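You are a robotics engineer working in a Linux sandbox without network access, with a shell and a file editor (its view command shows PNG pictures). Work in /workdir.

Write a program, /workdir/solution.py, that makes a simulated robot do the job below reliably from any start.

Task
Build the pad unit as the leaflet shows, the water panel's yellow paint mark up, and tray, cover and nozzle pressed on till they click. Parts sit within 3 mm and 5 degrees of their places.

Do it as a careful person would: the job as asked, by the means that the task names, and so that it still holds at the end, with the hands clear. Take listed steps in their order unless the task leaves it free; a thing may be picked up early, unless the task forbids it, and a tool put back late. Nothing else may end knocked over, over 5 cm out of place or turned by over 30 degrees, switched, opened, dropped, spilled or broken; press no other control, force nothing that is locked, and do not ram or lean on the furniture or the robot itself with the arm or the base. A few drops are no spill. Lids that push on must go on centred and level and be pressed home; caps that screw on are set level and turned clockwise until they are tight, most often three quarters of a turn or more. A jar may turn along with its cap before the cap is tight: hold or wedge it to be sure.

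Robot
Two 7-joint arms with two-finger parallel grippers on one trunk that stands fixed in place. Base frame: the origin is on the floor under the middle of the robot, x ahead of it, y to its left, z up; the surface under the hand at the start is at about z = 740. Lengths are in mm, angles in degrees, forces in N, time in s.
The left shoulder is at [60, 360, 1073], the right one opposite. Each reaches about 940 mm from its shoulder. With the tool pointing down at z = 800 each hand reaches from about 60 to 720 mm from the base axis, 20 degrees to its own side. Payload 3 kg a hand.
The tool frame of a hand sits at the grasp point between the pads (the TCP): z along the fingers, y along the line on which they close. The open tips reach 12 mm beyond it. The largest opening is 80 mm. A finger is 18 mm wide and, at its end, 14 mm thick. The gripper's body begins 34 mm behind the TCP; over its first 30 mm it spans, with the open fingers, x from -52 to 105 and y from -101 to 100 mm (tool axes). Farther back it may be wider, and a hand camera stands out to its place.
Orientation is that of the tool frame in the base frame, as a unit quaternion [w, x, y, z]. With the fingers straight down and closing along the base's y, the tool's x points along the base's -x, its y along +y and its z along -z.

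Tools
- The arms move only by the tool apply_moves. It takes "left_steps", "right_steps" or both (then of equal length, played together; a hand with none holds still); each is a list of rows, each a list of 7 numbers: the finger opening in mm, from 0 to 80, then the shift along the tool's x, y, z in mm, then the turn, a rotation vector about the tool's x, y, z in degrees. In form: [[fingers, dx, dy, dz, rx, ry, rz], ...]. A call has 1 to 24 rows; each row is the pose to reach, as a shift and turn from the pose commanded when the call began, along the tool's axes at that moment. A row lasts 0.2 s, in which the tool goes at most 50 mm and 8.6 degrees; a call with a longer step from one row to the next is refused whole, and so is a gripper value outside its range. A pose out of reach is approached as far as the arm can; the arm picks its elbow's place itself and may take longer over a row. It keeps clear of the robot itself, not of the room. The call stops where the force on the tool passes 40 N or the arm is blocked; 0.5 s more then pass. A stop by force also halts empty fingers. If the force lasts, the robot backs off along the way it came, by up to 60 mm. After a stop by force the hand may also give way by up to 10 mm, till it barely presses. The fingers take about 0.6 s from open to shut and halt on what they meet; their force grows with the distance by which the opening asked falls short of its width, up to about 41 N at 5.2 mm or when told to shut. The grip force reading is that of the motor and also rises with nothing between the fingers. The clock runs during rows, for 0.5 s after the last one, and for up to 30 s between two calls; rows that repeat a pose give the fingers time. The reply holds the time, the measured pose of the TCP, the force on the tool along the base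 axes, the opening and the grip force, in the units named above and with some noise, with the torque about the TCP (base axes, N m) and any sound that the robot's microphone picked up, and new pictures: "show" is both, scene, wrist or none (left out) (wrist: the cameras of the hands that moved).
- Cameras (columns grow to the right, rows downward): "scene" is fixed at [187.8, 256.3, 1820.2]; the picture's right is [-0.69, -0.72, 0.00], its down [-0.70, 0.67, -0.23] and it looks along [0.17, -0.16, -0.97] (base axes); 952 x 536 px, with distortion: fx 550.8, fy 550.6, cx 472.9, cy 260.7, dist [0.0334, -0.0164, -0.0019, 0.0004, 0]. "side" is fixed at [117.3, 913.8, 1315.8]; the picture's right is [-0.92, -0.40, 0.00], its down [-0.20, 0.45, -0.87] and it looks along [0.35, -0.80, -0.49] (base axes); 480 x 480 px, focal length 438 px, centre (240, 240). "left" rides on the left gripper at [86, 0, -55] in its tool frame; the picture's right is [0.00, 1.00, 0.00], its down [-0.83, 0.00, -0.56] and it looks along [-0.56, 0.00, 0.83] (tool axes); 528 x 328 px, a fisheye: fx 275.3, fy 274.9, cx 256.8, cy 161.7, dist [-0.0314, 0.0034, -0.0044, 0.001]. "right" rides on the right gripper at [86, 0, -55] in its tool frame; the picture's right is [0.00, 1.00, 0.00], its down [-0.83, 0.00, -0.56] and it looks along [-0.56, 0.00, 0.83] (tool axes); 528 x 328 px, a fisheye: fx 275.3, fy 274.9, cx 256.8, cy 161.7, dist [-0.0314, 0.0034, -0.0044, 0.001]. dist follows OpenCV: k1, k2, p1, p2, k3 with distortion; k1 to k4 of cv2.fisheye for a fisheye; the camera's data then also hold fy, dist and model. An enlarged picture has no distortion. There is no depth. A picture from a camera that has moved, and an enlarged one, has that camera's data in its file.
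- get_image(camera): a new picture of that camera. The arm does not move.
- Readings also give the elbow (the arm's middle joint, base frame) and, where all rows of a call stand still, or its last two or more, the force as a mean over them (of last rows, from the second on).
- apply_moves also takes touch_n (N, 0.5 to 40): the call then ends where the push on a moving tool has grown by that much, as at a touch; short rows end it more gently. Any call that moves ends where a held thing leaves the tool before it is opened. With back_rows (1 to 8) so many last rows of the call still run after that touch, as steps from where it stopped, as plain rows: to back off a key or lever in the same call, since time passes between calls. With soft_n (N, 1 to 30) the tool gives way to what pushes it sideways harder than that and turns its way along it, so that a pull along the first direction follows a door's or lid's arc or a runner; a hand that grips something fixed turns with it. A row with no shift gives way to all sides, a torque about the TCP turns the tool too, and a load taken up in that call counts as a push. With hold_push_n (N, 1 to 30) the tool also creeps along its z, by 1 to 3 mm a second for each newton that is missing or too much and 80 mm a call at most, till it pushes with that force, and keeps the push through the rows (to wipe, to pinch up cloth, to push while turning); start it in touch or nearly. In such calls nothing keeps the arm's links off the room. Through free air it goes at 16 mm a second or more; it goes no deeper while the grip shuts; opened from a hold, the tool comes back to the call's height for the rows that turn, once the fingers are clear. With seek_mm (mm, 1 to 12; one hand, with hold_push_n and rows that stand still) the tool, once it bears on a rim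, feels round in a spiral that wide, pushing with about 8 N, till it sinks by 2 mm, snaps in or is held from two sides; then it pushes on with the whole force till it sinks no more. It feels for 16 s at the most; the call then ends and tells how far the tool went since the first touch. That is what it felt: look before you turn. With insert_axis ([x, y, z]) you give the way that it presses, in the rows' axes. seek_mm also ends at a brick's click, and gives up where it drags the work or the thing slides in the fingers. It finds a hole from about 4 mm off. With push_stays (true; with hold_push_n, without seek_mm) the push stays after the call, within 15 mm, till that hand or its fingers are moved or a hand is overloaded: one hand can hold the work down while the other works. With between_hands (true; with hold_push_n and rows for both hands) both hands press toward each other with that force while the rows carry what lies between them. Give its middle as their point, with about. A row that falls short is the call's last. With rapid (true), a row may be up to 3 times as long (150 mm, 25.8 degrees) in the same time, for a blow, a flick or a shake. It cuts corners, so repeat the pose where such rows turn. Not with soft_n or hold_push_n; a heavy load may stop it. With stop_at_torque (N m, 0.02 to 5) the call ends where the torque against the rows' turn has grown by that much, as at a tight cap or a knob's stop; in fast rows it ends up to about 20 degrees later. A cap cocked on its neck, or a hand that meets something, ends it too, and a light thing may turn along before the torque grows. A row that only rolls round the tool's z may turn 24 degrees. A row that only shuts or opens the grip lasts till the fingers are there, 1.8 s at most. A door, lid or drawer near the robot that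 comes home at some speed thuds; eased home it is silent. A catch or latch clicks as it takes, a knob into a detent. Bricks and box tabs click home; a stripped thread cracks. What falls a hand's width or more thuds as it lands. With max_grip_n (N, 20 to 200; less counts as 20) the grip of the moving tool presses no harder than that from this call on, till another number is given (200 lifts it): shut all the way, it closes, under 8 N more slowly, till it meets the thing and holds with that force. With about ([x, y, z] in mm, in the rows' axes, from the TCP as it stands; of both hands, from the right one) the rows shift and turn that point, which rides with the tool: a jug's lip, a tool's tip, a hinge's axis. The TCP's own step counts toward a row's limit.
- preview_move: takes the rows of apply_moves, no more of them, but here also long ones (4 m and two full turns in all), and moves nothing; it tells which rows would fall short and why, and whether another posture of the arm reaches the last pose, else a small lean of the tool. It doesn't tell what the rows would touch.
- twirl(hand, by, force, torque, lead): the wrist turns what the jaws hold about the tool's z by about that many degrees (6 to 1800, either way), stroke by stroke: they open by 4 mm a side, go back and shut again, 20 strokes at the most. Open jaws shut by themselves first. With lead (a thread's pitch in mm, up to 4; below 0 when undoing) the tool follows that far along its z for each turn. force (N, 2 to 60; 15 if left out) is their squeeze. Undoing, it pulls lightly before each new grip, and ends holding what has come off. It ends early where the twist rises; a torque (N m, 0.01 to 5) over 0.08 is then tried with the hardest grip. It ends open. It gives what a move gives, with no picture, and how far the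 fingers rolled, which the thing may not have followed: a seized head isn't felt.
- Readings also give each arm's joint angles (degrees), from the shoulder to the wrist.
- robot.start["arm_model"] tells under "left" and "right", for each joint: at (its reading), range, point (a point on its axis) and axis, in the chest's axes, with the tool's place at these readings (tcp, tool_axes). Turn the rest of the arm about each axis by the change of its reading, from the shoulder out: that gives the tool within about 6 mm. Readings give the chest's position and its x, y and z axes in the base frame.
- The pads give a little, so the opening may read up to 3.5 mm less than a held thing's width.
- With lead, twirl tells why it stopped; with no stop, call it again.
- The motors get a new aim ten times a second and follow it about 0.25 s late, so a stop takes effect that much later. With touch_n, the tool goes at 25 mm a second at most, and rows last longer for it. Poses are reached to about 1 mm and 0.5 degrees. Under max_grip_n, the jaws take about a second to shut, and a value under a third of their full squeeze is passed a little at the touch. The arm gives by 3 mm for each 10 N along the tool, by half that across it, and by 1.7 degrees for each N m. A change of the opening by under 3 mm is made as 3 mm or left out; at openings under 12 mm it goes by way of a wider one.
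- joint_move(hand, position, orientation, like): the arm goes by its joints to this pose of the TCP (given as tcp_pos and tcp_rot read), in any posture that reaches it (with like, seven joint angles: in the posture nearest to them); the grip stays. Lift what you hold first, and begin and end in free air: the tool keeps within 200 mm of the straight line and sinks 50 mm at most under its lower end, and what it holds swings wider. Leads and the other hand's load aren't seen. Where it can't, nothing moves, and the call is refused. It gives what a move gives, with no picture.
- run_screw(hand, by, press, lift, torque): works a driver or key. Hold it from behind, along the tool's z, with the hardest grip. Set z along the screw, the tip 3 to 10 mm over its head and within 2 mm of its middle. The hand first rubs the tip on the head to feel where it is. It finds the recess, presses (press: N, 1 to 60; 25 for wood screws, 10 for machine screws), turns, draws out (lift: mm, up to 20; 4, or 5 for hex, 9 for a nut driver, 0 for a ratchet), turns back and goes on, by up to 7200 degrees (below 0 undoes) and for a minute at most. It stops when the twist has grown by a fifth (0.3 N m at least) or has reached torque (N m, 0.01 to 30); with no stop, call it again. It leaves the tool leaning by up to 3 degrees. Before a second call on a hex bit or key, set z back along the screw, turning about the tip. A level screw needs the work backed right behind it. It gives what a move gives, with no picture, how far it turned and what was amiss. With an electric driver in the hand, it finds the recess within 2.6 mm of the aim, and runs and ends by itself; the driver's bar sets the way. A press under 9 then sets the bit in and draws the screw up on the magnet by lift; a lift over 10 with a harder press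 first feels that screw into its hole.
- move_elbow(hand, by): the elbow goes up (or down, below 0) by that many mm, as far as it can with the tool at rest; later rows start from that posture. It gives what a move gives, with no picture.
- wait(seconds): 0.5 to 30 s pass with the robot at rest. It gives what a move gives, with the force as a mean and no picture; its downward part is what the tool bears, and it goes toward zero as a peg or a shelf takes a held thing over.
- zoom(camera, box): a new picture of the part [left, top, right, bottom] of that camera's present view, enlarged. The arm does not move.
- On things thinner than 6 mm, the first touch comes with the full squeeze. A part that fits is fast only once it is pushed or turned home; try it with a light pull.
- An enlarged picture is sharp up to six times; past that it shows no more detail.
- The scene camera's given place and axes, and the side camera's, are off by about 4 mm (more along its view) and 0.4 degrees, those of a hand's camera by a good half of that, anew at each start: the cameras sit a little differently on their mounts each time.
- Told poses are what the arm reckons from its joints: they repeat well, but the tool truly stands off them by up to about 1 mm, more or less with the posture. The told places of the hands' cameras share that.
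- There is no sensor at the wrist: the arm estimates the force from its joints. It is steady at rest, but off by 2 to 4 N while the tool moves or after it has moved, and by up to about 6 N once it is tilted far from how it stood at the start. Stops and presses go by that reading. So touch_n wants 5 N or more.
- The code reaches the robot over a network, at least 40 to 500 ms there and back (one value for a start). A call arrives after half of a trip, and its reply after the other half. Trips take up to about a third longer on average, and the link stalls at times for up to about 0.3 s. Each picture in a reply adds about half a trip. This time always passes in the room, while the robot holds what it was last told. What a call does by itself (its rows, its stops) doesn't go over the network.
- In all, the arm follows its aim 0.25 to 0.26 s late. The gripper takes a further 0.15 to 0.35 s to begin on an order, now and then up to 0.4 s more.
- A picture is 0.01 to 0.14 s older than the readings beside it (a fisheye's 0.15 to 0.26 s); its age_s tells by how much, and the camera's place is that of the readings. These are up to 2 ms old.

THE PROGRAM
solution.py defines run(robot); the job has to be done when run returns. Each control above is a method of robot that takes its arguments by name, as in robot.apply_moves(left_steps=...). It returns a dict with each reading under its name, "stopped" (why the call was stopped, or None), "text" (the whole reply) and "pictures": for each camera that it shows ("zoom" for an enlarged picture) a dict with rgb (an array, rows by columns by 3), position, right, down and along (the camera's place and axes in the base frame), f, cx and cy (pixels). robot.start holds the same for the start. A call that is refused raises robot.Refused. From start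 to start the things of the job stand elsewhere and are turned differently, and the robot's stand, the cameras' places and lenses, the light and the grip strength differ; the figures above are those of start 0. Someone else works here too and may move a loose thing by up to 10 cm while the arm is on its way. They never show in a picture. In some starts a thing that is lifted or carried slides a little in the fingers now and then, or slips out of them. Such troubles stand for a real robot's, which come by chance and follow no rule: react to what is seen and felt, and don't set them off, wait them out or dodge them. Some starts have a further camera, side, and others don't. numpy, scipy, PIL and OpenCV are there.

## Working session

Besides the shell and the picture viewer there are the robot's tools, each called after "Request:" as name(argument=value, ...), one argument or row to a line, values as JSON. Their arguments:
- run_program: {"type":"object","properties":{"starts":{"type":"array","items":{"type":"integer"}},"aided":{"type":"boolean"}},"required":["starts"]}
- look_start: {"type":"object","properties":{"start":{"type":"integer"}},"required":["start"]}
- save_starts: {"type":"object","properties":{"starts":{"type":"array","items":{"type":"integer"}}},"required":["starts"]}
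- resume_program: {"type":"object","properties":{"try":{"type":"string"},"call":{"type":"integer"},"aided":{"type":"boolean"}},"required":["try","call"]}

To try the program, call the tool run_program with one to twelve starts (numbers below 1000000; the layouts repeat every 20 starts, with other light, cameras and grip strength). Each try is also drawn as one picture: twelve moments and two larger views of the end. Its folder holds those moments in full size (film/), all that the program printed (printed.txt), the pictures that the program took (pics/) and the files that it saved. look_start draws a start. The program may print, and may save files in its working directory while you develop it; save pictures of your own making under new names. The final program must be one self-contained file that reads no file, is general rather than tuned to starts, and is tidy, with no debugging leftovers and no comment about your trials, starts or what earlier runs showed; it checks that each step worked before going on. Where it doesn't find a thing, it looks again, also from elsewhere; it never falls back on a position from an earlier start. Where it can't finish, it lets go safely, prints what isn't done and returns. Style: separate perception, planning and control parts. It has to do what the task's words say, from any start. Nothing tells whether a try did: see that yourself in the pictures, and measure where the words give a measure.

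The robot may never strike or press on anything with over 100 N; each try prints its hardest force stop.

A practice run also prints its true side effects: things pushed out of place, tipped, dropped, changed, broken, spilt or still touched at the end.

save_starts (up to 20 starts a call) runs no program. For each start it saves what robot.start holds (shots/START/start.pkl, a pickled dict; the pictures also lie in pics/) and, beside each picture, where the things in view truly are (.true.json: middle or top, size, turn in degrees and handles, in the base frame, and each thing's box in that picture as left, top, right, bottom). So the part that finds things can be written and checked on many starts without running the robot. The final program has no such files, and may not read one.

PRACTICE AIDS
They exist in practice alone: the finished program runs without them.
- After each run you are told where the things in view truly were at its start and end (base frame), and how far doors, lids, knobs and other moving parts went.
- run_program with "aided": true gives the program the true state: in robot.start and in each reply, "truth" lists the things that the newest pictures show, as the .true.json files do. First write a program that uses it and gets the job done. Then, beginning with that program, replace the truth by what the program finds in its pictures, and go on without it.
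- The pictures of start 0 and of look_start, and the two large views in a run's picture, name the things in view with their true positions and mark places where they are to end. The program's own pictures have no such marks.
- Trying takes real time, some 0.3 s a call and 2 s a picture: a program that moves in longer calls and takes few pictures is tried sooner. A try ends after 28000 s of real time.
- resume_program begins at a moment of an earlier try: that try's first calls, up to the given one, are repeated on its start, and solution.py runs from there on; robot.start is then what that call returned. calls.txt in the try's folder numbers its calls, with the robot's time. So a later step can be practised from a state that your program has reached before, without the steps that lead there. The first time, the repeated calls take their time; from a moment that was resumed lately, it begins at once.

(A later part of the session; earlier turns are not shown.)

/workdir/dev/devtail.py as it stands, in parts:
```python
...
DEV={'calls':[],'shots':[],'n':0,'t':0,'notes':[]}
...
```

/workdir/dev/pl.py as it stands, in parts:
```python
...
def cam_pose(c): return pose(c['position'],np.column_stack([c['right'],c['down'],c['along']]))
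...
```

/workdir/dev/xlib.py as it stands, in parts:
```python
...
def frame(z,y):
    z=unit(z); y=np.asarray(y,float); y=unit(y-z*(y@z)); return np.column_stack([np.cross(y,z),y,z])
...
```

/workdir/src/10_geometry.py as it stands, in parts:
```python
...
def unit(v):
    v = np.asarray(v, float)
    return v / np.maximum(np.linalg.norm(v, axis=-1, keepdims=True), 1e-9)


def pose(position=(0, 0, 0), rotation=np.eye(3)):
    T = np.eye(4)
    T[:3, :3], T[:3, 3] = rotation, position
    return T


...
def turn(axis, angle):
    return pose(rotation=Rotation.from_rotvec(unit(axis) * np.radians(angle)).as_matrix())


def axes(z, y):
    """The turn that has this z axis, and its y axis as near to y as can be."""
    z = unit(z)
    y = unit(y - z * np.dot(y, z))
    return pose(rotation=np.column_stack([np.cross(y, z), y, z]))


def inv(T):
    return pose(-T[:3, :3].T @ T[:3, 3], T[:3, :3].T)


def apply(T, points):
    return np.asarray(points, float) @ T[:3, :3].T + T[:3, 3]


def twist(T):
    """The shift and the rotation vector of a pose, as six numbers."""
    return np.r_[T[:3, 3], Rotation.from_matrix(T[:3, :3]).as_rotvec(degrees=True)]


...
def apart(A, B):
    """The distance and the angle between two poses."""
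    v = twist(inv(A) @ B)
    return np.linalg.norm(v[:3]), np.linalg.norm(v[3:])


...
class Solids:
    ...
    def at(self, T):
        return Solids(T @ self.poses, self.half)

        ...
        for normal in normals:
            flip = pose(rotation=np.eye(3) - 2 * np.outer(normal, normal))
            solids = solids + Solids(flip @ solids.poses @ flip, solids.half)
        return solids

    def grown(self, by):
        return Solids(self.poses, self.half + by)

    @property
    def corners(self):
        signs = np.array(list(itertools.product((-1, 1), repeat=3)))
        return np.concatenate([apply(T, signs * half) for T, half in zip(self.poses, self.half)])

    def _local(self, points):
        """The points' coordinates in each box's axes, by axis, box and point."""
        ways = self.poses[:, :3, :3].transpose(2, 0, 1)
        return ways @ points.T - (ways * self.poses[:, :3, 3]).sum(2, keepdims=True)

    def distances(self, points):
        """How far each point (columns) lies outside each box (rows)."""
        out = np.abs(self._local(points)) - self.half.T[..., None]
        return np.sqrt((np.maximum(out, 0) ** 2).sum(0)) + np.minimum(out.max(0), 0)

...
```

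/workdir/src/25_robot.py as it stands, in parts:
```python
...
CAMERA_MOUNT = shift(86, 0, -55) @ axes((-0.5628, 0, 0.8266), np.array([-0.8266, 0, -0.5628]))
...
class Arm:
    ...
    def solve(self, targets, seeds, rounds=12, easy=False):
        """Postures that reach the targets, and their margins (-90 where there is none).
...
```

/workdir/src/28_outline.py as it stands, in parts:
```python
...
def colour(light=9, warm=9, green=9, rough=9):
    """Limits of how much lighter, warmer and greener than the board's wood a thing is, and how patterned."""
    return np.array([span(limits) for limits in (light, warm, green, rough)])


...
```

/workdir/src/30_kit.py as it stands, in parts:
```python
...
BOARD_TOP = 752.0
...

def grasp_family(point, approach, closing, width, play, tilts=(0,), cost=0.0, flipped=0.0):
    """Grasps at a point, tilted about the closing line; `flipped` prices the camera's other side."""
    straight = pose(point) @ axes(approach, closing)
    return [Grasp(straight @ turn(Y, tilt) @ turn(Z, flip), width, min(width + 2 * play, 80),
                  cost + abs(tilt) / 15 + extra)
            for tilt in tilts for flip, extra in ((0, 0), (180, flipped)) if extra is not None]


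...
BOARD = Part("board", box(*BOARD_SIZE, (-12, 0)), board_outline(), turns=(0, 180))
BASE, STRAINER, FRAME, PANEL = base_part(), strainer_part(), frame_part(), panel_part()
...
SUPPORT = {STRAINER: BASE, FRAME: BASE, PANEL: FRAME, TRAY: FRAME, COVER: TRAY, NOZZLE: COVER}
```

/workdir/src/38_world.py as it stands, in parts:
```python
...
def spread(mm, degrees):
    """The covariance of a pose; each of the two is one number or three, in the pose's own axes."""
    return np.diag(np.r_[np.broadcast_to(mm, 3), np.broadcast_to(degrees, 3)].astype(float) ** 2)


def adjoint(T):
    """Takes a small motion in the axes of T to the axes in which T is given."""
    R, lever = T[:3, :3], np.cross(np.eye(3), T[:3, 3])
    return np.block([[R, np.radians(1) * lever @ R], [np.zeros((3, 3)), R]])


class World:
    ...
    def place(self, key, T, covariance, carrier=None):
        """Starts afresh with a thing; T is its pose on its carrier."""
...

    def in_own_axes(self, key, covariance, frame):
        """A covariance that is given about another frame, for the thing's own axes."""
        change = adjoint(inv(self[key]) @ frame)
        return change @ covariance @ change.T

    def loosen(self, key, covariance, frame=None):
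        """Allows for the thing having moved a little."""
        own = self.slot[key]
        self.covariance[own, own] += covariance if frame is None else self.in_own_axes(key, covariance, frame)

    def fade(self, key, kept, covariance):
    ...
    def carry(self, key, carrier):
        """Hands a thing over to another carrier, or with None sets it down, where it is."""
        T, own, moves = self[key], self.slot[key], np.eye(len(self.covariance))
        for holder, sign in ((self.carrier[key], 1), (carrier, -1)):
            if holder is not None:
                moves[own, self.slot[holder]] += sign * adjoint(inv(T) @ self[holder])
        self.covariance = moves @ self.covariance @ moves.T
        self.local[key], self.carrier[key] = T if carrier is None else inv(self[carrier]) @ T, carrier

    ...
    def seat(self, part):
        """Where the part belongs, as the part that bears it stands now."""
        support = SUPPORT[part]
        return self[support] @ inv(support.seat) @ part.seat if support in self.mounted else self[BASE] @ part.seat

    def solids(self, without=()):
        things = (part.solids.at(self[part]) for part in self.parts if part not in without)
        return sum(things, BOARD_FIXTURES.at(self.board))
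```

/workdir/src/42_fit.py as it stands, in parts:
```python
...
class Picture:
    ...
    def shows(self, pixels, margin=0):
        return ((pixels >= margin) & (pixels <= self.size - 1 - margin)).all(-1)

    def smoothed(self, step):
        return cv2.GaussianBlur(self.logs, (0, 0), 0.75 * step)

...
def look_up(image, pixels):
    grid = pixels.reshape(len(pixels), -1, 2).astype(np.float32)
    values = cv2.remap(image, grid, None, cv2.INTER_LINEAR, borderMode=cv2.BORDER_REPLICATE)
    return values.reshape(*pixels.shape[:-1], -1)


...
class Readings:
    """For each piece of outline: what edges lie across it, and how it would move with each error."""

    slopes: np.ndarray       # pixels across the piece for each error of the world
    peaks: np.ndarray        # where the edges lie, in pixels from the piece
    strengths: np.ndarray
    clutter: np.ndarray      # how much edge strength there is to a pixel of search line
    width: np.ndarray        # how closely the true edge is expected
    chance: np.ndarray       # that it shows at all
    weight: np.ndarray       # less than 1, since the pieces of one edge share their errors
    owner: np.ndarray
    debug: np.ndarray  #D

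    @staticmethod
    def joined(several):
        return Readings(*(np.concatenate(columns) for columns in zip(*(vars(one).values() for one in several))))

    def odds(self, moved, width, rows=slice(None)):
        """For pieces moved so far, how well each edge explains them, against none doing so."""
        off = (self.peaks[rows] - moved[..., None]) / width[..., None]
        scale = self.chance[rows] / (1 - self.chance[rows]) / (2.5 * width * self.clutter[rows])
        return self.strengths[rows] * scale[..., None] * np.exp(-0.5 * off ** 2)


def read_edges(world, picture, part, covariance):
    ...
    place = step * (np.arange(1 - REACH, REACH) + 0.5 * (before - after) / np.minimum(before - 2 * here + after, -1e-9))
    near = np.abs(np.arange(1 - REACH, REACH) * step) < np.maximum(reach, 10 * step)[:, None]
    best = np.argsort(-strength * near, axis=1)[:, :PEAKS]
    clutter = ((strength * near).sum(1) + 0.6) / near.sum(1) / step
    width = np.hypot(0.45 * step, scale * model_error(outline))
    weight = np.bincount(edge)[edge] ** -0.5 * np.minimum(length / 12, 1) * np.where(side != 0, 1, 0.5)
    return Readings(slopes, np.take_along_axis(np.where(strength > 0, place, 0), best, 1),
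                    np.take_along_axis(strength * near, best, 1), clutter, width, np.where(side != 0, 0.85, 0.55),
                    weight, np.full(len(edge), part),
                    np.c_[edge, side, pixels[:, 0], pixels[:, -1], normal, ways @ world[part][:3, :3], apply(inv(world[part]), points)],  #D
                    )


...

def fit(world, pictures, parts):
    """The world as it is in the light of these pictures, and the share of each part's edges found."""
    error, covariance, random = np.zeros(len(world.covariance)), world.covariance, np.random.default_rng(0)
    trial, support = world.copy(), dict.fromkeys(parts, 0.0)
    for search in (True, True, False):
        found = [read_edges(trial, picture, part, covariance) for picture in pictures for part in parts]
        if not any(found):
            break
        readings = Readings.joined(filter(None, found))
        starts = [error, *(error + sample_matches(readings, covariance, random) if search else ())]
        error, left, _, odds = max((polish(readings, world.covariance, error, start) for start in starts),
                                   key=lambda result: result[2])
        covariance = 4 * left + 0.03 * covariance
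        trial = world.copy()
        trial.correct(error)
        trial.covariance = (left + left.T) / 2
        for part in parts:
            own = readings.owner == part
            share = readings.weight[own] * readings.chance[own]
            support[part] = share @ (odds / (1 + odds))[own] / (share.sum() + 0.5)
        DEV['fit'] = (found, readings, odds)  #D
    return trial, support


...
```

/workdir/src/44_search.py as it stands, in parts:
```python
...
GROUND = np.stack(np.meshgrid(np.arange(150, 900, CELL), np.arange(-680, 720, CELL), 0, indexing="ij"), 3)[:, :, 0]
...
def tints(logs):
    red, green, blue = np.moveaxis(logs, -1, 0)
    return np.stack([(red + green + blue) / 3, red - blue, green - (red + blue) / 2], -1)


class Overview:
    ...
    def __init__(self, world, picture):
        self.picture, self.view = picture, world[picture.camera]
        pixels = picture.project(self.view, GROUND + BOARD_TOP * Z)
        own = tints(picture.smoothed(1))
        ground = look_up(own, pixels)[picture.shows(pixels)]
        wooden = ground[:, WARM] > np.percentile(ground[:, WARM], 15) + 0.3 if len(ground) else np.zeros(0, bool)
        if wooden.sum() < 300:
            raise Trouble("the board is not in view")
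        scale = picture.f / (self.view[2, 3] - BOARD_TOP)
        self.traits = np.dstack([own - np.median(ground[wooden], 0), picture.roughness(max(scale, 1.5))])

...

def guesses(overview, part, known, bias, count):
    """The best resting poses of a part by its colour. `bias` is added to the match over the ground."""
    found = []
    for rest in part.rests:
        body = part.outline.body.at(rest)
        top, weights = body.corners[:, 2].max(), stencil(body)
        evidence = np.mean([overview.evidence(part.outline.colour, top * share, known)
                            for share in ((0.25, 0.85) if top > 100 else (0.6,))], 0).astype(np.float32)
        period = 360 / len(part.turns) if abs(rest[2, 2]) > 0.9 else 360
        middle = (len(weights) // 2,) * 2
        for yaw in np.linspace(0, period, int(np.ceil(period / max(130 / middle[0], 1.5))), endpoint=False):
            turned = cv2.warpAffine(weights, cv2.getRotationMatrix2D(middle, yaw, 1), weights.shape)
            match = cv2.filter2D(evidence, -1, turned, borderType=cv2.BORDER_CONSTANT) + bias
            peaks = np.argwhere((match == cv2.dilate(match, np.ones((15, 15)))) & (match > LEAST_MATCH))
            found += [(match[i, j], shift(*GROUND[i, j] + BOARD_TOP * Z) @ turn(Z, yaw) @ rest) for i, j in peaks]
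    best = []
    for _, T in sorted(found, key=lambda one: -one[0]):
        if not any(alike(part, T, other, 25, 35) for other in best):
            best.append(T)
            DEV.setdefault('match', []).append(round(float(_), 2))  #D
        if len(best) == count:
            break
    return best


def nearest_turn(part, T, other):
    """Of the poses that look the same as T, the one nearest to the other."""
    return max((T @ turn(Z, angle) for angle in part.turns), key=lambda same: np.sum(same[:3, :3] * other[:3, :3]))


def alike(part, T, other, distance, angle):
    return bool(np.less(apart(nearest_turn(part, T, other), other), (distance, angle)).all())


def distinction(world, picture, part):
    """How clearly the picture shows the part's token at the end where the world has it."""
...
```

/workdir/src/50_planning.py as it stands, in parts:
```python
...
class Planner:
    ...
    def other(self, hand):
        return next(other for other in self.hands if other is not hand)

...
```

```bash
cd /workdir && cat dev/devtail.py dev/stub_eyes.py dev/pl.py dev/fake.py dev/sheet.py tl.sh dev/p1.py
```

```text
import pickle, time, traceback
np.set_printoptions(suppress=True, linewidth=200, precision=2)
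DEV={'calls':[],'shots':[],'n':0,'t':0,'notes':[]}
LOG=open('log.txt','w')
def log(*a): print('%3d %5.0f'%(DEV['n'],DEV['t']),*a,flush=True,file=LOG)
def dev_call(link,name,args,reply):
    DEV['n']+=1; DEV['t']=link.readings.get('time',0)
    if name in('apply_moves','joint_move','move_elbow'):
        DEV['calls'].append((name,args,{k:v for k,v in reply.items() if k not in('pictures','text')}))
        extra=[l for l in reply['text'].split('\n') if not l.startswith(('time','left_','right_','chest','left joints','right joints')) and 'as much as was asked' not in l]
        if extra: log('TEXT',[l[:300] for l in extra])
_run=run
def run(robot):
    t=time.process_time()
    try: _run(robot)
    except Exception as e: traceback.print_exc(file=LOG); print('EXC',repr(e))
    log('cpu',time.process_time()-t)
    DEV['start']={k:v for k,v in robot.start.items()}
    pickle.dump(DEV,open('dev.pkl','wb'))
NAMES={'drain strainer':STRAINER,'short pad frame':FRAME,'small water panel':PANEL,'black water tray':TRAY,'splash cover':COVER,'feed nozzle':NOZZLE,'drain base':BASE}
def truth_pose(part,t):
    x,y,z=t['centre']; R=turn(Z,t['yaw']+90)
    if part is BASE: return shift(x,y,752)@R
    if part is STRAINER: return shift(x,y,752)
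    if part is PANEL: return shift(x,y,752)@part.rests[0]
    off=0
    return shift(x,y,752)@R@shift(off)@part.rests[0]
class Eyes:
    def __init__(s,link,world,hands): s.link,s.world,s.hands=link,world,hands; s.update(link.readings)
    def update(s,r,only=None):
        for t in r.get('truth',[]):
            p=NAMES.get(t['name'])
            if p and p not in s.world.mounted and not any(h.load is p for h in s.hands) and t['foot_top_z'][0]<755:
                T=truth_pose(p,t)
                if p in s.world and apart(T,s.world[p])[0]>3: log('MOVED',p.name,np.round(s.world[p][:3,3]),t)
                s.world.place(p,T,spread(1,1))
    def zoom(s,cam,C,pts,tag):
        P=apply(inv(C),pts)
        if cam=='scene':
            c=s.link.robot.start['pictures']['scene']; u=P[:,:2]/P[:,2:]*c['f']+[c['cx'],c['cy']]; W,H=952,536
        else:
            r=np.linalg.norm(P[:,:2],axis=1,keepdims=True); u=P[:,:2]/r*np.arctan2(r,P[:,2:])*275+[260,163]; W,H=528,328
        lo=(u.min(0)-14).clip(0,[W-30,H-30]); hi=(u.max(0)+14).clip(lo+30,[W,H])
        r=s.link.call('zoom',camera=cam,box=[float(v) for v in (*lo,*hi)])
        DEV['shots'].append(dict(tag=tag,cam=cam,box=(lo,hi),pic=r['pictures']['zoom'],truth=r.get('truth'),poses={p.name:s.world[p] for p in s.world.parts},mounted=[p.name for p in s.world.mounted],hands={h.name:(h.pose,h.joints,h.width,h.load and h.load.name) for h in s.hands},n=DEV['n']))
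        return r
    def corners(s,part):
        S=part.solids.at(s.world[part]); c=np.array(list(itertools.product((-1,1),repeat=3)))
        return np.vstack([apply(T,c*h) for T,h in zip(S.poses,S.half)])
    def calibrate(s,hand):
        s.zoom(hand.name,hand.pose@CAMERA_MOUNT,apply(hand.pose,[[x,y,z] for x in(-9,9) for y in(-54,54) for z in(-8,12)]),'fingers')
    def survey(s):
        c=s.link.robot.start['pictures']['scene']; C=pose(c['position'],np.column_stack([c['right'],c['down'],c['along']]))
        if BASE not in s.world or not s.world.mounted: s.update(s.link.call('get_image',camera='scene'))
        s.update(s.zoom('scene',C,apply(s.world.board,[[x,y,z] for x in(-170,170) for y in(-420,420) for z in(0,200)]),'survey'))
    def locate(s,part,hand):
        s.update(s.zoom(hand.name,hand.pose@CAMERA_MOUNT,s.corners(part),'locate '+part.name))
    def inspect(s,part,hands):
        for h in hands:
            pts=s.corners(part); seat=s.world.seat(part)
            if apart(seat,s.world[part])[0]<400 and np.linalg.norm((seat-s.world[part])[:2,3])<30: pts=np.r_[pts,pts-[0,0,s.world[part][2,3]-seat[2,3]]*np.array(min(1,60/max(1,s.world[part][2,3]-seat[2,3])))]
            r=s.zoom(h.name,h.pose@CAMERA_MOUNT,pts,'inspect '+part.name)
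        for t in r.get('truth',[]):
            if NAMES.get(t['name']) is part:
                c={BASE:52,STRAINER:12,FRAME:133,PANEL:0,TRAY:-25,COVER:-13.5,NOZZLE:7}[part]
                log('   true-believed',part.name,np.round(np.array(t['centre'])-apply(s.world[part],[0,0,c]),1),t['yaw'],t['tilt'],t['foot_top_z'])
# perception lab
import sys,glob,pickle,json,os,time
os.chdir('/workdir')
DEV={}
def log(*a): print(*a)
for f in sorted(glob.glob('src/*.py')):
    if os.path.basename(f)<'45': exec(compile(open(f).read(),f,'exec'))
np.set_printoptions(suppress=True,precision=2,linewidth=200)
PARTS={p.name:p for p in (BASE,*ORDER)}
NAMES={'drain strainer':STRAINER,'short pad frame':FRAME,'small water panel':PANEL,'black water tray':TRAY,'splash cover':COVER,'feed nozzle':NOZZLE,'drain base':BASE}
def truth_pose(part,t):
    x,y,z=t['centre']; R=turn(Z,t['yaw']+90)
    if part is BASE: return shift(x,y,752)@R
    if part is STRAINER: return shift(x,y,752)
    if part is PANEL: return shift(x,y,752)@part.rests[0]
    off=0
    return shift(x,y,752)@R@shift(off)@part.rests[0]
def start_truth(n):
    T={}
    for f in glob.glob(f'/workdir/shots/{n%20}/pics/*.true.json'):
        for t in json.load(open(f))['things']:
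            if t['name'] in NAMES: T[NAMES[t['name']]]=truth_pose(NAMES[t['name']],t)
    return T
def cam_pose(c): return pose(c['position'],np.column_stack([c['right'],c['down'],c['along']]))
def grown(S,by): return Solids(S.poses,S.half+by)
def old_shots():
    "close-ups of start 7 with nothing moved"
    out=[]
    for f in sorted(glob.glob('runs/00[345]_start7/pics/*_zoom.png')):
        c=json.load(open(f[:-4]+'.json')); c['rgb']=cv2.imread(f)[...,::-1].copy(); C=cam_pose(c)
        scr=grown(gripper_solids(80),2).at(C@inv(CAMERA_MOUNT)) if C[2,3]<1300 else box(1,1,1)
        out.append(dict(name=f[5:8]+'/'+os.path.basename(f)[:3],pic=c,screens=scr,poses=start_truth(7),held=None,tag='',cam='hand' if C[2,3]<1300 else 'scene'))
    return out
def run_shots(run):
    D=pickle.load(open(f'runs/{run}/dev.pkl','rb')); arms={h:Arm(D['start'],h) for h in('left','right')}; out=[]
    for i,s in enumerate(D['shots']):
        scr=box(1,1,1); held=None
        for h,(T,q,w,load) in s['hands'].items():
            scr=scr+grown(gripper_solids(w),2).at(T)
            if h!=s['cam']: scr=scr+Solids([pose(m) for m in arms[h].balls(q[None])[0]],np.outer(Arm.RADII,[.9]*3))
            if load: held=PARTS[load]
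        out.append(dict(s,name=f'{run}/{i}',screens=scr,poses={PARTS[k]:T for k,T in s['poses'].items()},held=held))
    return out
def overlay(pic,trial,parts,k=1.,gamma=.7,marks=True):
    im=(255*(pic.rgb[...,::-1]/255.)**gamma).astype(np.uint8); im=cv2.resize(im,None,fx=k,fy=k,interpolation=cv2.INTER_CUBIC)
    for part in parts:
        r=read_edges(trial,pic,part,trial.covariance*0)
        if r is None: continue
        o=r.odds(np.zeros(len(r.width)),r.width).sum(1); view=trial[pic.camera]
        pcs=visible_pieces(trial,part,view[:3,3],pic.screens)[0]; px=pic.project(view,pcs)
        for d,oo in zip(r.debug,o):
            j=np.argmin(np.linalg.norm(px[:,0]-d[2:4],axis=1)+np.linalg.norm(px[:,-1]-d[4:6],axis=1))
            col=((0,255,0) if d[1] else (255,255,0)) if oo>1 else (0,0,255)
            for p in px[j][1::3] if not marks else px[j][[2,5,6,9]]: cv2.circle(im,tuple(np.round(((p+.5)*k-.5)*16).astype(int).tolist()),10,col,-1,cv2.LINE_AA,4)
    return im
def sheet(ims,cols,out='v/m.png'):
    h=max(i.shape[0] for i in ims); w=max(i.shape[1] for i in ims); ims=[cv2.copyMakeBorder(i,0,h-i.shape[0],0,w-i.shape[1],0) for i in ims]
    while len(ims)%cols: ims.append(np.zeros_like(ims[0]))
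    cv2.imwrite(out,np.vstack([np.hstack(ims[i:i+cols]) for i in range(0,len(ims),cols)]))
def label(im,t): cv2.putText(im,t,(3,14),0,.45,(0,255,255),1); return im
def single(s,parts,cam=(1.5,.25),part_sd=(.4,.3)):
    W=World()
    for p,T in s['poses'].items(): W.place(p,T,spread(*part_sd) if p is not s['held'] else spread(1.5,1))
    W.place('cam',cam_pose(s['pic']),spread(*cam) if s['cam']!='scene' else spread(4,.4)); pic=Picture(s['pic'],'cam',s['screens'])
    trial,sup=fit(W,[pic],[p for p in parts if p in W])
    return W,pic,trial,sup
# kinematic stand-in for the robot: checks the planner offline
import sys,pickle,json,glob,os
os.chdir('/workdir'); G={'__name__':'sol'}; exec(compile(open('solution.py').read(),'solution.py','exec'),G); globals().update({k:v for k,v in G.items() if k!='__name__'})
class Fake:
    class Refused(Exception): pass
    def __init__(s,n):
        s.start=pickle.load(open(f'/workdir/shots/{n}/start.pkl','rb')); T={}
        for f in glob.glob(f'/workdir/shots/{n}/pics/*.true.json'):
            for t in json.load(open(f))['things']: T[t['name']]=t
        if 'drain base' not in T:
            f=T['splash cover']['centre']; T['drain base']=dict(name='drain base',centre=[f[0]+35,f[1]-322,804],yaw=-90,foot_top_z=[752,857])
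        b=T['drain base']['centre']
        T.setdefault('short pad frame',dict(name='short pad frame',centre=[b[0]-61,b[1]+322,780],yaw=-90,foot_top_z=[752,857]))
        T.setdefault('splash cover',dict(name='splash cover',centre=[b[0]-35,b[1]+322,780],yaw=0,foot_top_z=[752,857]))
        T.setdefault('small water panel',dict(name='small water panel',centre=[b[0]-60,b[1]-315,780],yaw=0,foot_top_z=[752,857]))
        s.start['truth']=list(T.values()); s.r={k:v for k,v in s.start.items() if k not in('truth','pictures')}
        s.arm={h:Arm(s.start,h) for h in('left','right')}
    def zoom(s,**k): return dict(pictures={'zoom':None})
    def get_image(s,**k): return {}
    def joint_move(s,hand,position,orientation,like):
        s.r[hand+'_joint angles']=np.array(like); s.r[hand+'_tcp_pos']=position; s.r[hand+'_tcp_rot']=orientation; s.r['text']='time'; s.r['stopped']=None; s.r['time']+=2
        return dict(s.r)
    def apply_moves(s,**k):
        for h in s.arm:
            if h+'_steps' in k:
                q=np.array(s.r[h+'_joint angles'])[None]; T0=s.arm[h].forward(q)[0][0]; prev=np.zeros(6)
                assert len(k[h+'_steps'])<=24
                for row in k[h+'_steps']:
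                    d,a=apart(from_twist(prev),from_twist(np.array(row[1:]))); assert d<=50 and a<=8.6,(d,a); prev=np.array(row[1:])
                    q,m=s.arm[h].solve((T0@from_twist(prev))[None],q,rounds=8); s.r['time']+=.2
                T=s.arm[h].forward(q)[0][0]; s.r[h+'_joint angles']=q[0]; s.r[h+'_tcp_pos']=T[:3,3]; s.r[h+'_tcp_rot']=Rotation.from_matrix(T[:3,:3]).as_quat(scalar_first=True)
                s.r[h+'_width']=row[0] if row[0] else (s.r[h+'_width'] if s.r[h+'_grasp_force'] else s.want); s.r[h+'_grasp_force']=0 if row[0] else 30
        s.r['text']='time'; s.r['stopped']=None; s.r['time']+=.5
        return dict(s.r)
og=Hand.grip
def grip(self,part,width,*a): self.link.robot.want=width; og(self,part,width,*a)
Hand.grip=grip
of=Hand.feel
def feel(self,target,force,step=4.):
    if force>20: return True
    return of(self,target,force,step)
Hand.feel=feel
os.chdir('/tmp'); G['LOG']=sys.stdout
for n in map(int,sys.argv[1:] if __name__=='__main__' else []):
    print('=====',n); DEV['n']=0; G['run'](Fake(n))
import sys,pickle,cv2,numpy as np
# sheet.py run pattern cols size gamma
D=pickle.load(open(f'/workdir/runs/{sys.argv[1]}/dev.pkl','rb')); pat=sys.argv[2]; cols=int(sys.argv[3]); size=int(sys.argv[4]); g=float(sys.argv[5]) if len(sys.argv)>5 else 1
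ims=[]
for i,s in enumerate(D['shots']):
    if (pat[0].isdigit() and str(i) in pat.split(',')) or (not pat[0].isdigit() and (pat=='all' or pat in s['tag'])):
        im=s['pic']['rgb'][...,::-1]; im=(255*(im/255.)**g).astype(np.uint8); k=size/max(im.shape[:2]); im=cv2.resize(im,None,fx=k,fy=k,interpolation=cv2.INTER_AREA)
        t=np.zeros((size,size,3),np.uint8); t[:im.shape[0],:im.shape[1]]=im[:size,:size]
        cv2.putText(t,f"{i} {s['tag']} {s['cam']} n{s['n']} f{s['pic']['f']:.0f}",(3,14),0,.45,(0,255,255),1); ims.append(t)
while len(ims)%cols: ims.append(np.zeros_like(ims[0]))
cv2.imwrite('/workdir/v/m.png',np.vstack([np.hstack(ims[i:i+cols]) for i in range(0,len(ims),cols)]))
#!/bin/bash
# tl.sh run n : tail of log without traceback noise
for r in runs/$1*; do echo "== $r"; grep -v '^ \+[~^a-zA-Z_]\|^Traceback' $r/log.txt | sed 's/np.float64//g; s/array//g; s/  */ /g' | tail -${2:-15} | cut -c1-${3:-230}; done
exec(open('/workdir/dev/pl.py').read())
names=sys.argv[1].split(','); ims=[]
S=old_shots() if len(sys.argv)<5 else run_shots(sys.argv[4])
for s in S:
    if s['name'] in names or s['name'].split('/')[1] in names and len(sys.argv)>4:
        t=time.time(); W,pic,trial,sup=single(s,list(PARTS.values()))
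        print(s['name'],'%.1fs'%(time.time()-t),twist(inv(W['cam'])@trial['cam']),{p.name:round(float(v),2) for p,v in sup.items() if v})
        ims.append(label(overlay(pic,trial,list(PARTS.values()),float(sys.argv[3])),s['name']))
sheet(ims,int(sys.argv[2]))
```

View /workdir/start0/pics/000_scene.png

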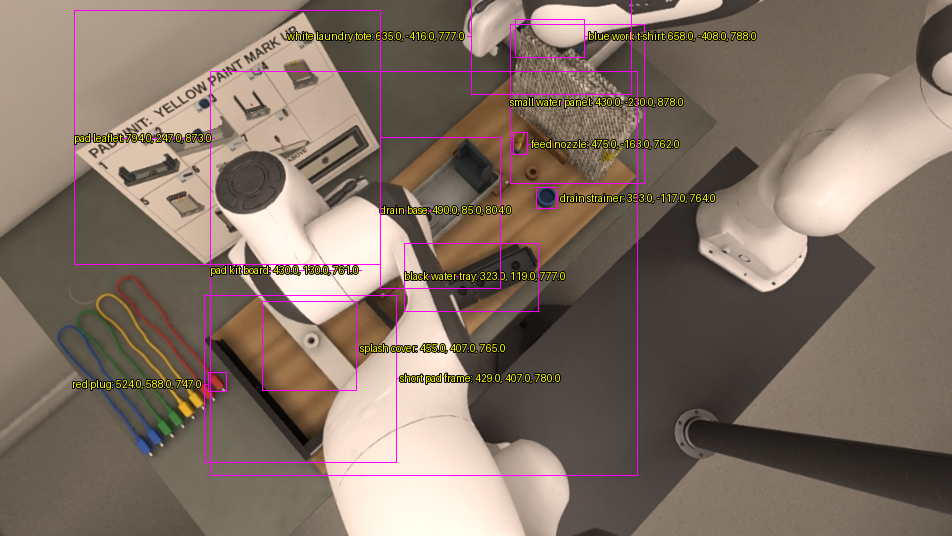

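```bash
cd /workdir && export OMP_NUM_THREADS=1 && cat dev/m2.py dev/p4.py && cat > /tmp/a.py <<'E'
exec(open('/workdir/dev/pl.py').read())
for run in ('020_start24','020_start21','019_start7'):
    D=pickle.load(open(f'runs/{run}/dev.pkl','rb'))
    st=D['start']['pictures']; print(run,{k:(v['f'],v['cx'],v['cy'],v['rgb'].shape) for k,v in st.items()}, st['scene'].keys())
    for s in D['shots'][:12]:
        p=s['pic']; C=cam_pose(p)
        ref=cam_pose(st['scene']) if s['cam']=='scene' else s['hands'][s['cam']][0]@CAMERA_MOUNT
        print(s['tag'],s['cam'],np.round(s['box']).ravel(),p['rgb'].shape,round(p['f']),round(p['cx'],1),round(p['cy'],1),twist(inv(ref)@C))
E
python /tmp/a.py
```

```text
def run_model(robot):
    job=Job(robot); W=job.world; P=job.planner; E=job.eyes
    def fingers(hand,w,tag):
        for sgn in (-1,1): E.zoom(hand.name,hand.pose@CAMERA_MOUNT,apply(hand.pose,[[x,sgn*(y+w/2),z] for x in(-9,9) for y in(0,16) for z in(-12,12)]),tag)
    for hand in job.hands:
        hand.line(shift(z=max(0, 1150 - hand.pose[2, 3])) @ hand.pose); job.park(hand)
    job.link.call('wait',seconds=.5)
    E.update(job.link.call('get_image',camera='scene'))
    c=robot.start['pictures']['scene']; C=pose(c['position'],np.column_stack([c['right'],c['down'],c['along']]))
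    E.zoom('scene',C,np.array([[x,y,752] for x in(230,780) for y in(-560,620)]),'all')
    for p in (BASE,TRAY,NOZZLE,STRAINER,PANEL):
        if p in W: E.zoom('scene',C,E.corners(p),'scene '+p.name)
    for hand in job.hands: E.calibrate(hand)
    for hand in job.hands:
        hand.set_fingers(20)
    job.link.call('wait',seconds=.5)
    for hand in job.hands:
        E.zoom(hand.name,hand.pose@CAMERA_MOUNT,apply(hand.pose,[[x,y,z] for x in(-9,9) for y in(-28,28) for z in(-12,12)]),'narrow')
_run=run_model
exec(open('/workdir/dev/pl.py').read())
SS=[]
for n in range(20,30):
    S=run_shots(f'020_start{n}')
    for h in('left','right'): SS.append([(Picture(s['pic'],'cam',box(1,1,1).at(shift(z=-500))),s['hands'][h][2]) for s in S if s['cam']==h])
K=np.array([(9,0,10),(9,8.7,10),(9,9,-5),(-9,8.3,-5),(-9,0.2,-4.5)],float)  # E A B C D
def pads(K,w):
    P=K+[0,w/2,0]; edges=mirrored([straight(a,b,5) for a,b in zip(P,P[1:])],Y)
    return Part('pad',None,Outline(box(8.5,(w/2+.5,w/2+8.5),(-4.5,9.5)).mirrored(Y),edges,tone=-1))
M=[CAMERA_MOUNT]*len(SS); sd=np.r_[[1.8]*3,[.22]*3]
for it in range(7):
    rows=[];rhs=[];fr=[]
    for k,pics in enumerate(SS):
        W=World(); W.place('cam',CAMERA_MOUNT,spread(1.8,.22))
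        for pic,w in pics:
            p=pads(K,w); W.place(p,pose(),spread(.6 if it<2 else .1,.5 if it<2 else 0))
            W,sup=fit(W,[pic],[p]); fr.append(sup[p]); W.forget(p)
        M[k]=W['cam']; e=twist(inv(CAMERA_MOUNT)@M[k])
        for pic,w in pics:
            p=pads(K,w); W.place(p,pose(),spread(.3,0)); r=read_edges(W,pic,p,W.covariance); d=r.debug; sc=np.linalg.norm(d[:,8:11],axis=1)
            o=r.odds(np.zeros(len(sc)),sc*(.9 if it<2 else .4)); pk=r.peaks[np.arange(len(sc)),o.argmax(1)]
            for i in np.flatnonzero(o.max(1)>1):
                j=int(d[i,0])%4; sg=[1,1 if d[i,0]<4 else -1,1]; pt=d[i,11:14]*sg-[0,w/2,0]; t=(pt-K[j])@(K[j+1]-K[j])/np.sum((K[j+1]-K[j])**2)
                row=np.zeros(15+6*len(SS)); row[3*j:3*j+3]=(1-t)*d[i,8:11]*sg; row[3*j+3:3*j+6]=t*d[i,8:11]*sg; row[15+6*k:21+6*k]=r.slopes[i,W.slot['cam']]
                rows.append(row/sc[i]/.15); rhs.append(pk[i]/sc[i]/.15)
            W.forget(p)
        for j in range(6): row=np.zeros(15+6*len(SS)); row[15+6*k+j]=1/sd[j]; rows.append(row); rhs.append(-e[j]/sd[j])
    for j in range(15): row=np.zeros(15+6*len(SS)); row[j]=1/1.; rows.append(row); rhs.append(0)
    A=np.array(rows);b=np.array(rhs); x=np.linalg.lstsq(A,b,rcond=None)[0]; K+=x[:15].reshape(5,3)
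    print(it,len(b),np.mean(fr).round(2),np.min(fr).round(2),'rms',(np.std(A@x-b)*.15).round(3),K.round(2).tolist())
E=np.array([twist(inv(CAMERA_MOUNT)@m) for m in M]); print(E.mean(0),E.std(0)); print(np.sqrt(np.diag(W.covariance)[:6]))
ims=[]
for k in (0,5,13):
  for pic,w in SS[k]:
    W=World(); W.place('cam',M[k],spread(0,0)); p=pads(K,w); W.place(p,pose(),spread(0,0)); ims.append(overlay(pic,W,[p],1.2,.6)[120:420])
sheet(ims,2)
020_start24 {'scene': (731.5, 472.9, 260.7, (536, 952, 3)), 'right': (275.3, 256.8, 161.7, (328, 528, 3)), 'left': (275.3, 256.8, 161.7, (328, 528, 3)), 'side': (546.7, 240.0, 240.0, (480, 480, 3))} dict_keys(['position', 'right', 'down', 'along', 'f', 'cx', 'cy', 'fy', 'dist', 'model', 'age_s', 'rgb'])
all scene [183.  95. 848. 536.] (537, 952, 3) 893 425.2 201.2 [ 0.  0.  0. -0.  0.  0.]
scene base scene [348. 229. 546. 358.] (537, 952, 3) 3044 584.0 132.2 [ 0.  0.  0. -0.  0.  0.]
scene tray scene [376. 173. 535. 256.] (537, 952, 3) 4392 580.3 546.8 [ 0.  0.  0. -0.  0.  0.]
scene nozzle scene [429. 235. 471. 286.] (537, 952, 3) 7709 715.6 271.7 [ 0.  0.  0. -0.  0.  0.]
scene strainer scene [315. 231. 365. 281.] (537, 952, 3) 7848 1899.9 314.7 [ 0.  0.  0. -0.  0.  0.]
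scene panel scene [232.  99. 358. 297.] (537, 952, 3) 1986 958.4 438.0 [ 0.  0.  0. -0.  0.  0.]
fingers left [ 93. 214. 427. 307.] (528, 528, 3) 327 256.7 115.8 [-0.18 -0.25  0.19  0.07  0.09  0.07]
fingers right [ 93. 214. 427. 307.] (528, 528, 3) 327 256.7 115.8 [ 0.92 -0.19  0.08 -0.05 -0.02  0.09]
narrow left [158. 218. 362. 324.] (528, 528, 3) 582 254.4 -8.8 [-0.18 -0.23  0.33  0.07  0.09  0.07]
narrow right [158. 218. 362. 324.] (528, 528, 3) 582 254.4 -8.8 [ 0.92 -0.27  0.03 -0.04 -0.01  0.07]
020_start21 {'scene': (570.2, 472.9, 260.7, (536, 952, 3)), 'right': (275.3, 256.8, 161.7, (328, 528, 3)), 'left': (275.3, 256.8, 161.7, (328, 528, 3)), 'side': (509.1, 240.0, 240.0, (480, 480, 3))} dict_keys(['position', 'right', 'down', 'along', 'f', 'cx', 'cy', 'fy', 'dist', 'model', 'age_s', 'rgb'])
all scene [141.   0. 794. 536.] (537, 952, 3) 574 481.3 260.3 [ 0.  0.  0.  0. -0. -0.]
scene base scene [355. 145. 540. 316.] (537, 952, 3) 1794 555.8 363.9 [ 0.  0.  0.  0. -0. -0.]
scene tray scene [428. 198. 580. 319.] (537, 952, 3) 2536 338.8 276.7 [ 0.  0.  0.  0. -0. -0.]
scene nozzle scene [542. 191. 594. 235.] (537, 952, 3) 6980 -684.2 852.4 [ 0.  0.  0.  0. -0. -0.]
scene strainer scene [575. 208. 624. 257.] (537, 952, 3) 6210 -898.6 577.0 [ 0.  0.  0.  0. -0. -0.]
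scene panel scene [524.  33. 686. 227.] (537, 952, 3) 1589 108.4 628.4 [ 0.  0.  0.  0. -0. -0.]
fingers left [ 93. 214. 427. 307.] (528, 528, 3) 327 256.7 115.8 [ 0.04 -0.28  0.05  0.04 -0.03  0.02]
fingers right [ 93. 214. 427. 307.] (528, 528, 3) 327 256.7 115.8 [ 0.77 -0.    0.36  0.04 -0.08  0.09]
narrow left [158. 218. 362. 324.] (528, 528, 3) 582 254.4 -8.8 [-0.16 -0.28  0.05  0.05 -0.03  0.02]
narrow right [158. 218. 362. 324.] (528, 528, 3) 582 254.4 -8.8 [ 0.87 -0.    0.36  0.04 -0.08  0.09]
019_start7 {'scene': (731.5, 472.9, 260.7, (536, 952, 3)), 'right': (275.3, 256.8, 161.7, (328, 528, 3)), 'left': (275.3, 256.8, 161.7, (328, 528, 3)), 'side': (461.7, 240.0, 240.0, (480, 480, 3))} dict_keys(['position', 'right', 'down', 'along', 'f', 'cx', 'cy', 'fy', 'dist', 'model', 'age_s', 'rgb'])
survey scene [174.  66. 727. 448.] (537, 952, 3) 1030 507.4 272.6 [ 0.  0.  0. -0.  0. -0.]
whole frame left [125.   0. 394. 256.] (528, 528, 3) 419 257.1 340.6 [-0.41  0.49  0.54  0.04  0.   -0.09]
spot cover left [222. 103. 298. 178.] (528, 528, 3) 1878 241.4 413.9 [-0.41  0.49  0.54  0.04  0.   -0.09]
spot cover left [225. 176. 295. 245.] (528, 528, 3) 1970 237.9 -98.1 [-0.41  0.49  0.54  0.04  0.   -0.09]
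spot frame left [119.   0. 211.  78.] (528, 528, 3) 1113 723.2 865.9 [-0.41  0.49  0.54  0.04  0.   -0.09]
spot frame left [210.   0. 309.  65.] (528, 528, 3) 1255 248.8 927.6 [-0.41  0.49  0.54  0.04  0.   -0.09]
spot frame left [309.   0. 400.  77.] (528, 528, 3) 1084 -214.3 857.3 [-0.41  0.49  0.54  0.04  0.   -0.09]
spot frame left [130. 171. 213. 257.] (528, 528, 3) 1446 759.0 -48.1 [-0.41  0.49  0.54  0.04  0.   -0.09]
spot frame left [307. 171. 390. 256.] (528, 528, 3) 1414 -264.2 -41.2 [-0.41  0.49  0.54  0.04  0.   -0.09]
whole frame left [112.   0. 407. 242.] (528, 528, 3) 371 257.4 345.9 [-0.21  0.43  0.77  0.1   0.04 -0.04]
spot cover left [222.  99. 297. 174.] (528, 528, 3) 1887 244.5 440.0 [-0.21  0.43  0.77  0.1   0.03 -0.04]
spot cover left [226. 162. 293. 229.] (528, 528, 3) 1970 243.2 17.6 [-0.21  0.49  0.69  0.1   0.04 -0.04]
```

```bash
cd /workdir && df -h . | tail -1 && du -sh runs && ls runs/020_start24 runs/020_start24/pics | head -50 && head -20 runs/020_start24/calls.txt && cp -r src /tmp/src_bak_$(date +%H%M) && python - <<'E'
import re
def sub(f,a,b,cnt=1):
    s=open(f).read(); assert a in s,(f,a); open(f,'w').write(s.replace(a,b,cnt))
w='src/38_world.py'
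sub(w,'''    def in_own_axes(self, key, covariance, frame):
        """A covariance that is given about another frame, for the thing's own axes."""
        change = adjoint(inv(self[key]) @ frame)
        return change @ covariance @ change.T

    def loosen(self, key, covariance, frame=None):
        """Allows for the thing having moved a little."""
        own = self.slot[key]
        self.covariance[own, own] += covariance if frame is None else self.in_own_axes(key, covariance, frame)
''','''    def loosen(self, keys, covariance, frame):
        """Allows for these things having moved together, by a covariance about the given frame."""
        moves = np.zeros((len(self.covariance), 6))
        for key in keys:
            moves[self.slot[key]] = adjoint(inv(self[key]) @ frame)
        self.covariance += moves @ covariance @ moves.T

    def middle(self, part):
        """A level frame at the middle of a part."""
        corners = part.solids.at(self[part]).corners
        return pose((corners.min(0) + corners.max(0)) / 2)

    def suppose(self, part, T, covariance):
        """Starts afresh with a part at about this pose. All parts that are not held ride on the base."""
        self.place(part, T if part is BASE else inv(self[BASE]) @ T, spread(0, 0), None if part is BASE else BASE)
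        self.loosen([part], covariance, self.middle(part))
''')
sub(w,'''"""Hands a thing over to another carrier, or with None sets it down, where it is."""''','''"""Hands a thing over to another carrier, where it is."""''')
sub(w,'''            if holder is not None:
                moves[own, self.slot[holder]] += sign * adjoint(inv(T) @ self[holder])
''','''            moves[own, self.slot[holder]] += sign * adjoint(inv(T) @ self[holder])
''')
sub(w,'''T if carrier is None else inv(self[carrier]) @ T, carrier''','''inv(self[carrier]) @ T, carrier''')
sub(w,'''        """Where the part belongs, as the part that bears it stands now."""
        support = SUPPORT[part]
        return self[support] @ inv(support.seat) @ part.seat if support in self.mounted else self[BASE] @ part.seat
''','''        """Where the part belongs, as the part that bears it stands now."""
        support = SUPPORT[part] if SUPPORT[part] in self.mounted else BASE
        return self[support] @ inv(support.seat) @ part.seat

    def nearest_seat(self, part):
        return nearest_turn(part, self.seat(part), self[part])

    def feet_offsets(self, part):
        """How far the part's feet are from where they belong, in the seat's axes."""
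        return apply(inv(self.nearest_seat(part)) @ self[part], part.feet) - part.feet
''')
f='src/42_fit.py'
sub(f,'''    owner: np.ndarray
''','''    owner: np.ndarray
    ways: np.ndarray         # the direction in the room that lies across the piece
''')
sub(f,'''weight, np.full(len(edge), part),''','''weight, np.full(len(edge), part), unit(ways),''')
sub(f,'''def fit(world, pictures, parts):''','''def share_found(readings, found, part):
    """The share of a part's edges that were found. The direction that is worst borne out counts for
    half, since a part that has slid along its length still matches on its long sides."""
    own = readings.owner == part
    weight, ways = (readings.weight * readings.chance)[own], readings.ways[own]
    overall = weight @ found[own] / (weight.sum() + 0.5)
    directional = np.linalg.solve(ways.T * weight @ ways + np.eye(3) / 2,
                                  ways.T * weight * found[own] @ ways + overall * np.eye(3) / 2)
    DEV.setdefault('share', {})[part.name] = (round(float(overall), 2), round(float(np.linalg.eigvals(directional).real.min()), 2), round(float(weight.sum())))  #D
    return (overall + np.linalg.eigvals(directional).real.min()) / 2


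def fit(world, pictures, parts):''')
sub(f,'''        for part in parts:
            own = readings.owner == part
            share = readings.weight[own] * readings.chance[own]
            support[part] = share @ (odds / (1 + odds))[own] / (share.sum() + 0.5)
''','''        support = {part: share_found(readings, odds / (1 + odds), part) for part in parts}
''')
s='src/44_search.py'
sub(s,'''        own = tints(picture.smoothed(1))
        ground = look_up(own, pixels)[picture.shows(pixels)]
        wooden = ground[:, WARM] > np.percentile(ground[:, WARM], 15) + 0.3 if len(ground) else np.zeros(0, bool)
        if wooden.sum() < 300:
''','''        own, shown = tints(picture.smoothed(1)), picture.shows(pixels)
        ground = look_up(own, pixels)
        if BASE in world:
            outside = BOARD.solids.at(world.board).distances((GROUND + BOARD_TOP * Z).reshape(-1, 3))
            self.off_board = outside.reshape(shown.shape).clip(0)
            wooden = shown & (self.off_board < 1)
        else:
            self.off_board = np.zeros(shown.shape)
            wooden = shown & (ground[..., WARM] > np.percentile(ground[..., WARM], 15) + 0.3)
        if wooden.sum() < 300:
''')
sub(s,'''def guesses(overview, part, known, bias, count):
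    """The best resting poses of a part by its colour. `bias` is added to the match over the ground."""
    found = []
    for rest in part.rests:
''','''def guesses(overview, part, known, count):
    """The likeliest resting poses of a part by its colour, those on the board and the usual way up first."""
    found = []
    for rest in part.rests:
        bias = -overview.off_board / 150 - (0 if rest is part.rests[0] else 0.1)
''')
sub(s,'''        if not any(alike(part, T, other, 25, 35) for other in best):
''','''        if not any(alike(part, either, other, 25, 35) for other in best for either in either_way(part, T)):
''')
sub(s,'''def nearest_turn(part, T, other):
    """Of the poses that look the same as T, the one nearest to the other."""
    return max((T @ turn(Z, angle) for angle in part.turns), key=lambda same: np.sum(same[:3, :3] * other[:3, :3]))


def alike(part, T, other, distance, angle):
    return bool(np.less(apart(nearest_turn(part, T, other), other), (distance, angle)).all())


''','''def either_way(part, T):
    """The pose, and for a part whose ends differ by little, the same end for end."""
    corners = part.outline.body.at(T).corners
    middle = pose((corners.min(0) + corners.max(0)) / 2)
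    return [T, middle @ turn(Z, 180) @ inv(middle) @ T] if part.outline.token else [T]


''')
sub('src/30_kit.py','''def grasp_family(''','''def nearest_turn(part, T, other):
    """Of the poses that look the same as T, the one nearest to the other."""
    return max((T @ turn(Z, angle) for angle in part.turns), key=lambda same: np.sum(same[:3, :3] * other[:3, :3]))


def alike(part, T, other, distance, angle):
    return bool(np.less(apart(nearest_turn(part, T, other), other), (distance, angle)).all())


def grasp_family(''')
sub('src/10_geometry.py','''    def _local(self, points):''','''    @property
    def middle(self):
        """A level frame at the middle of the boxes."""
        return pose((self.corners.min(0) + self.corners.max(0)) / 2)

    def _local(self, points):''')
sub(w,'''    def middle(self, part):
        """A level frame at the middle of a part."""
        corners = part.solids.at(self[part]).corners
        return pose((corners.min(0) + corners.max(0)) / 2)

''','')
sub(w,"self.loosen([part], covariance, self.middle(part))","self.loosen([part], covariance, part.solids.at(T).middle)")
sub(s,'''    corners = part.outline.body.at(T).corners
    middle = pose((corners.min(0) + corners.max(0)) / 2)
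''','''    middle = part.solids.at(T).middle
''')
E
```

```text
/dev/vda        252G  2.6G   79G   4% /
1.1G	runs
runs/020_start24:
calls.txt
dev.pkl
film
film.png
log.txt
pics
printed.txt
solution.py

runs/020_start24/pics:
000_left.json
000_left.png
000_right.json
000_right.png
000_scene.json
000_scene.png
000_side.json
000_side.png
008_scene.json
008_scene.png
009_zoom.json
009_zoom.png
010_zoom.json
010_zoom.png
011_zoom.json
011_zoom.png
012_zoom.json
012_zoom.png
013_zoom.json
013_zoom.png
014_zoom.json
014_zoom.png
015_zoom.json
015_zoom.png
016_zoom.json
016_zoom.png
021_zoom.json
021_zoom.png
022_zoom.json
022_zoom.png
1 2.2 s apply_moves
2 3.8 s joint_move
3 5.5 s joint_move
4 7.9 s apply_moves
5 9.2 s joint_move
6 10.3 s wait
7 10.3 s get_image
8 10.4 s zoom
9 10.5 s zoom
10 10.6 s zoom
11 10.7 s zoom
12 10.8 s zoom
13 10.9 s zoom
14 11.0 s zoom
15 11.1 s zoom
16 12.9 s apply_moves
17 14.7 s apply_moves
18 15.9 s wait
19 15.9 s zoom
20 16.0 s zoom
```

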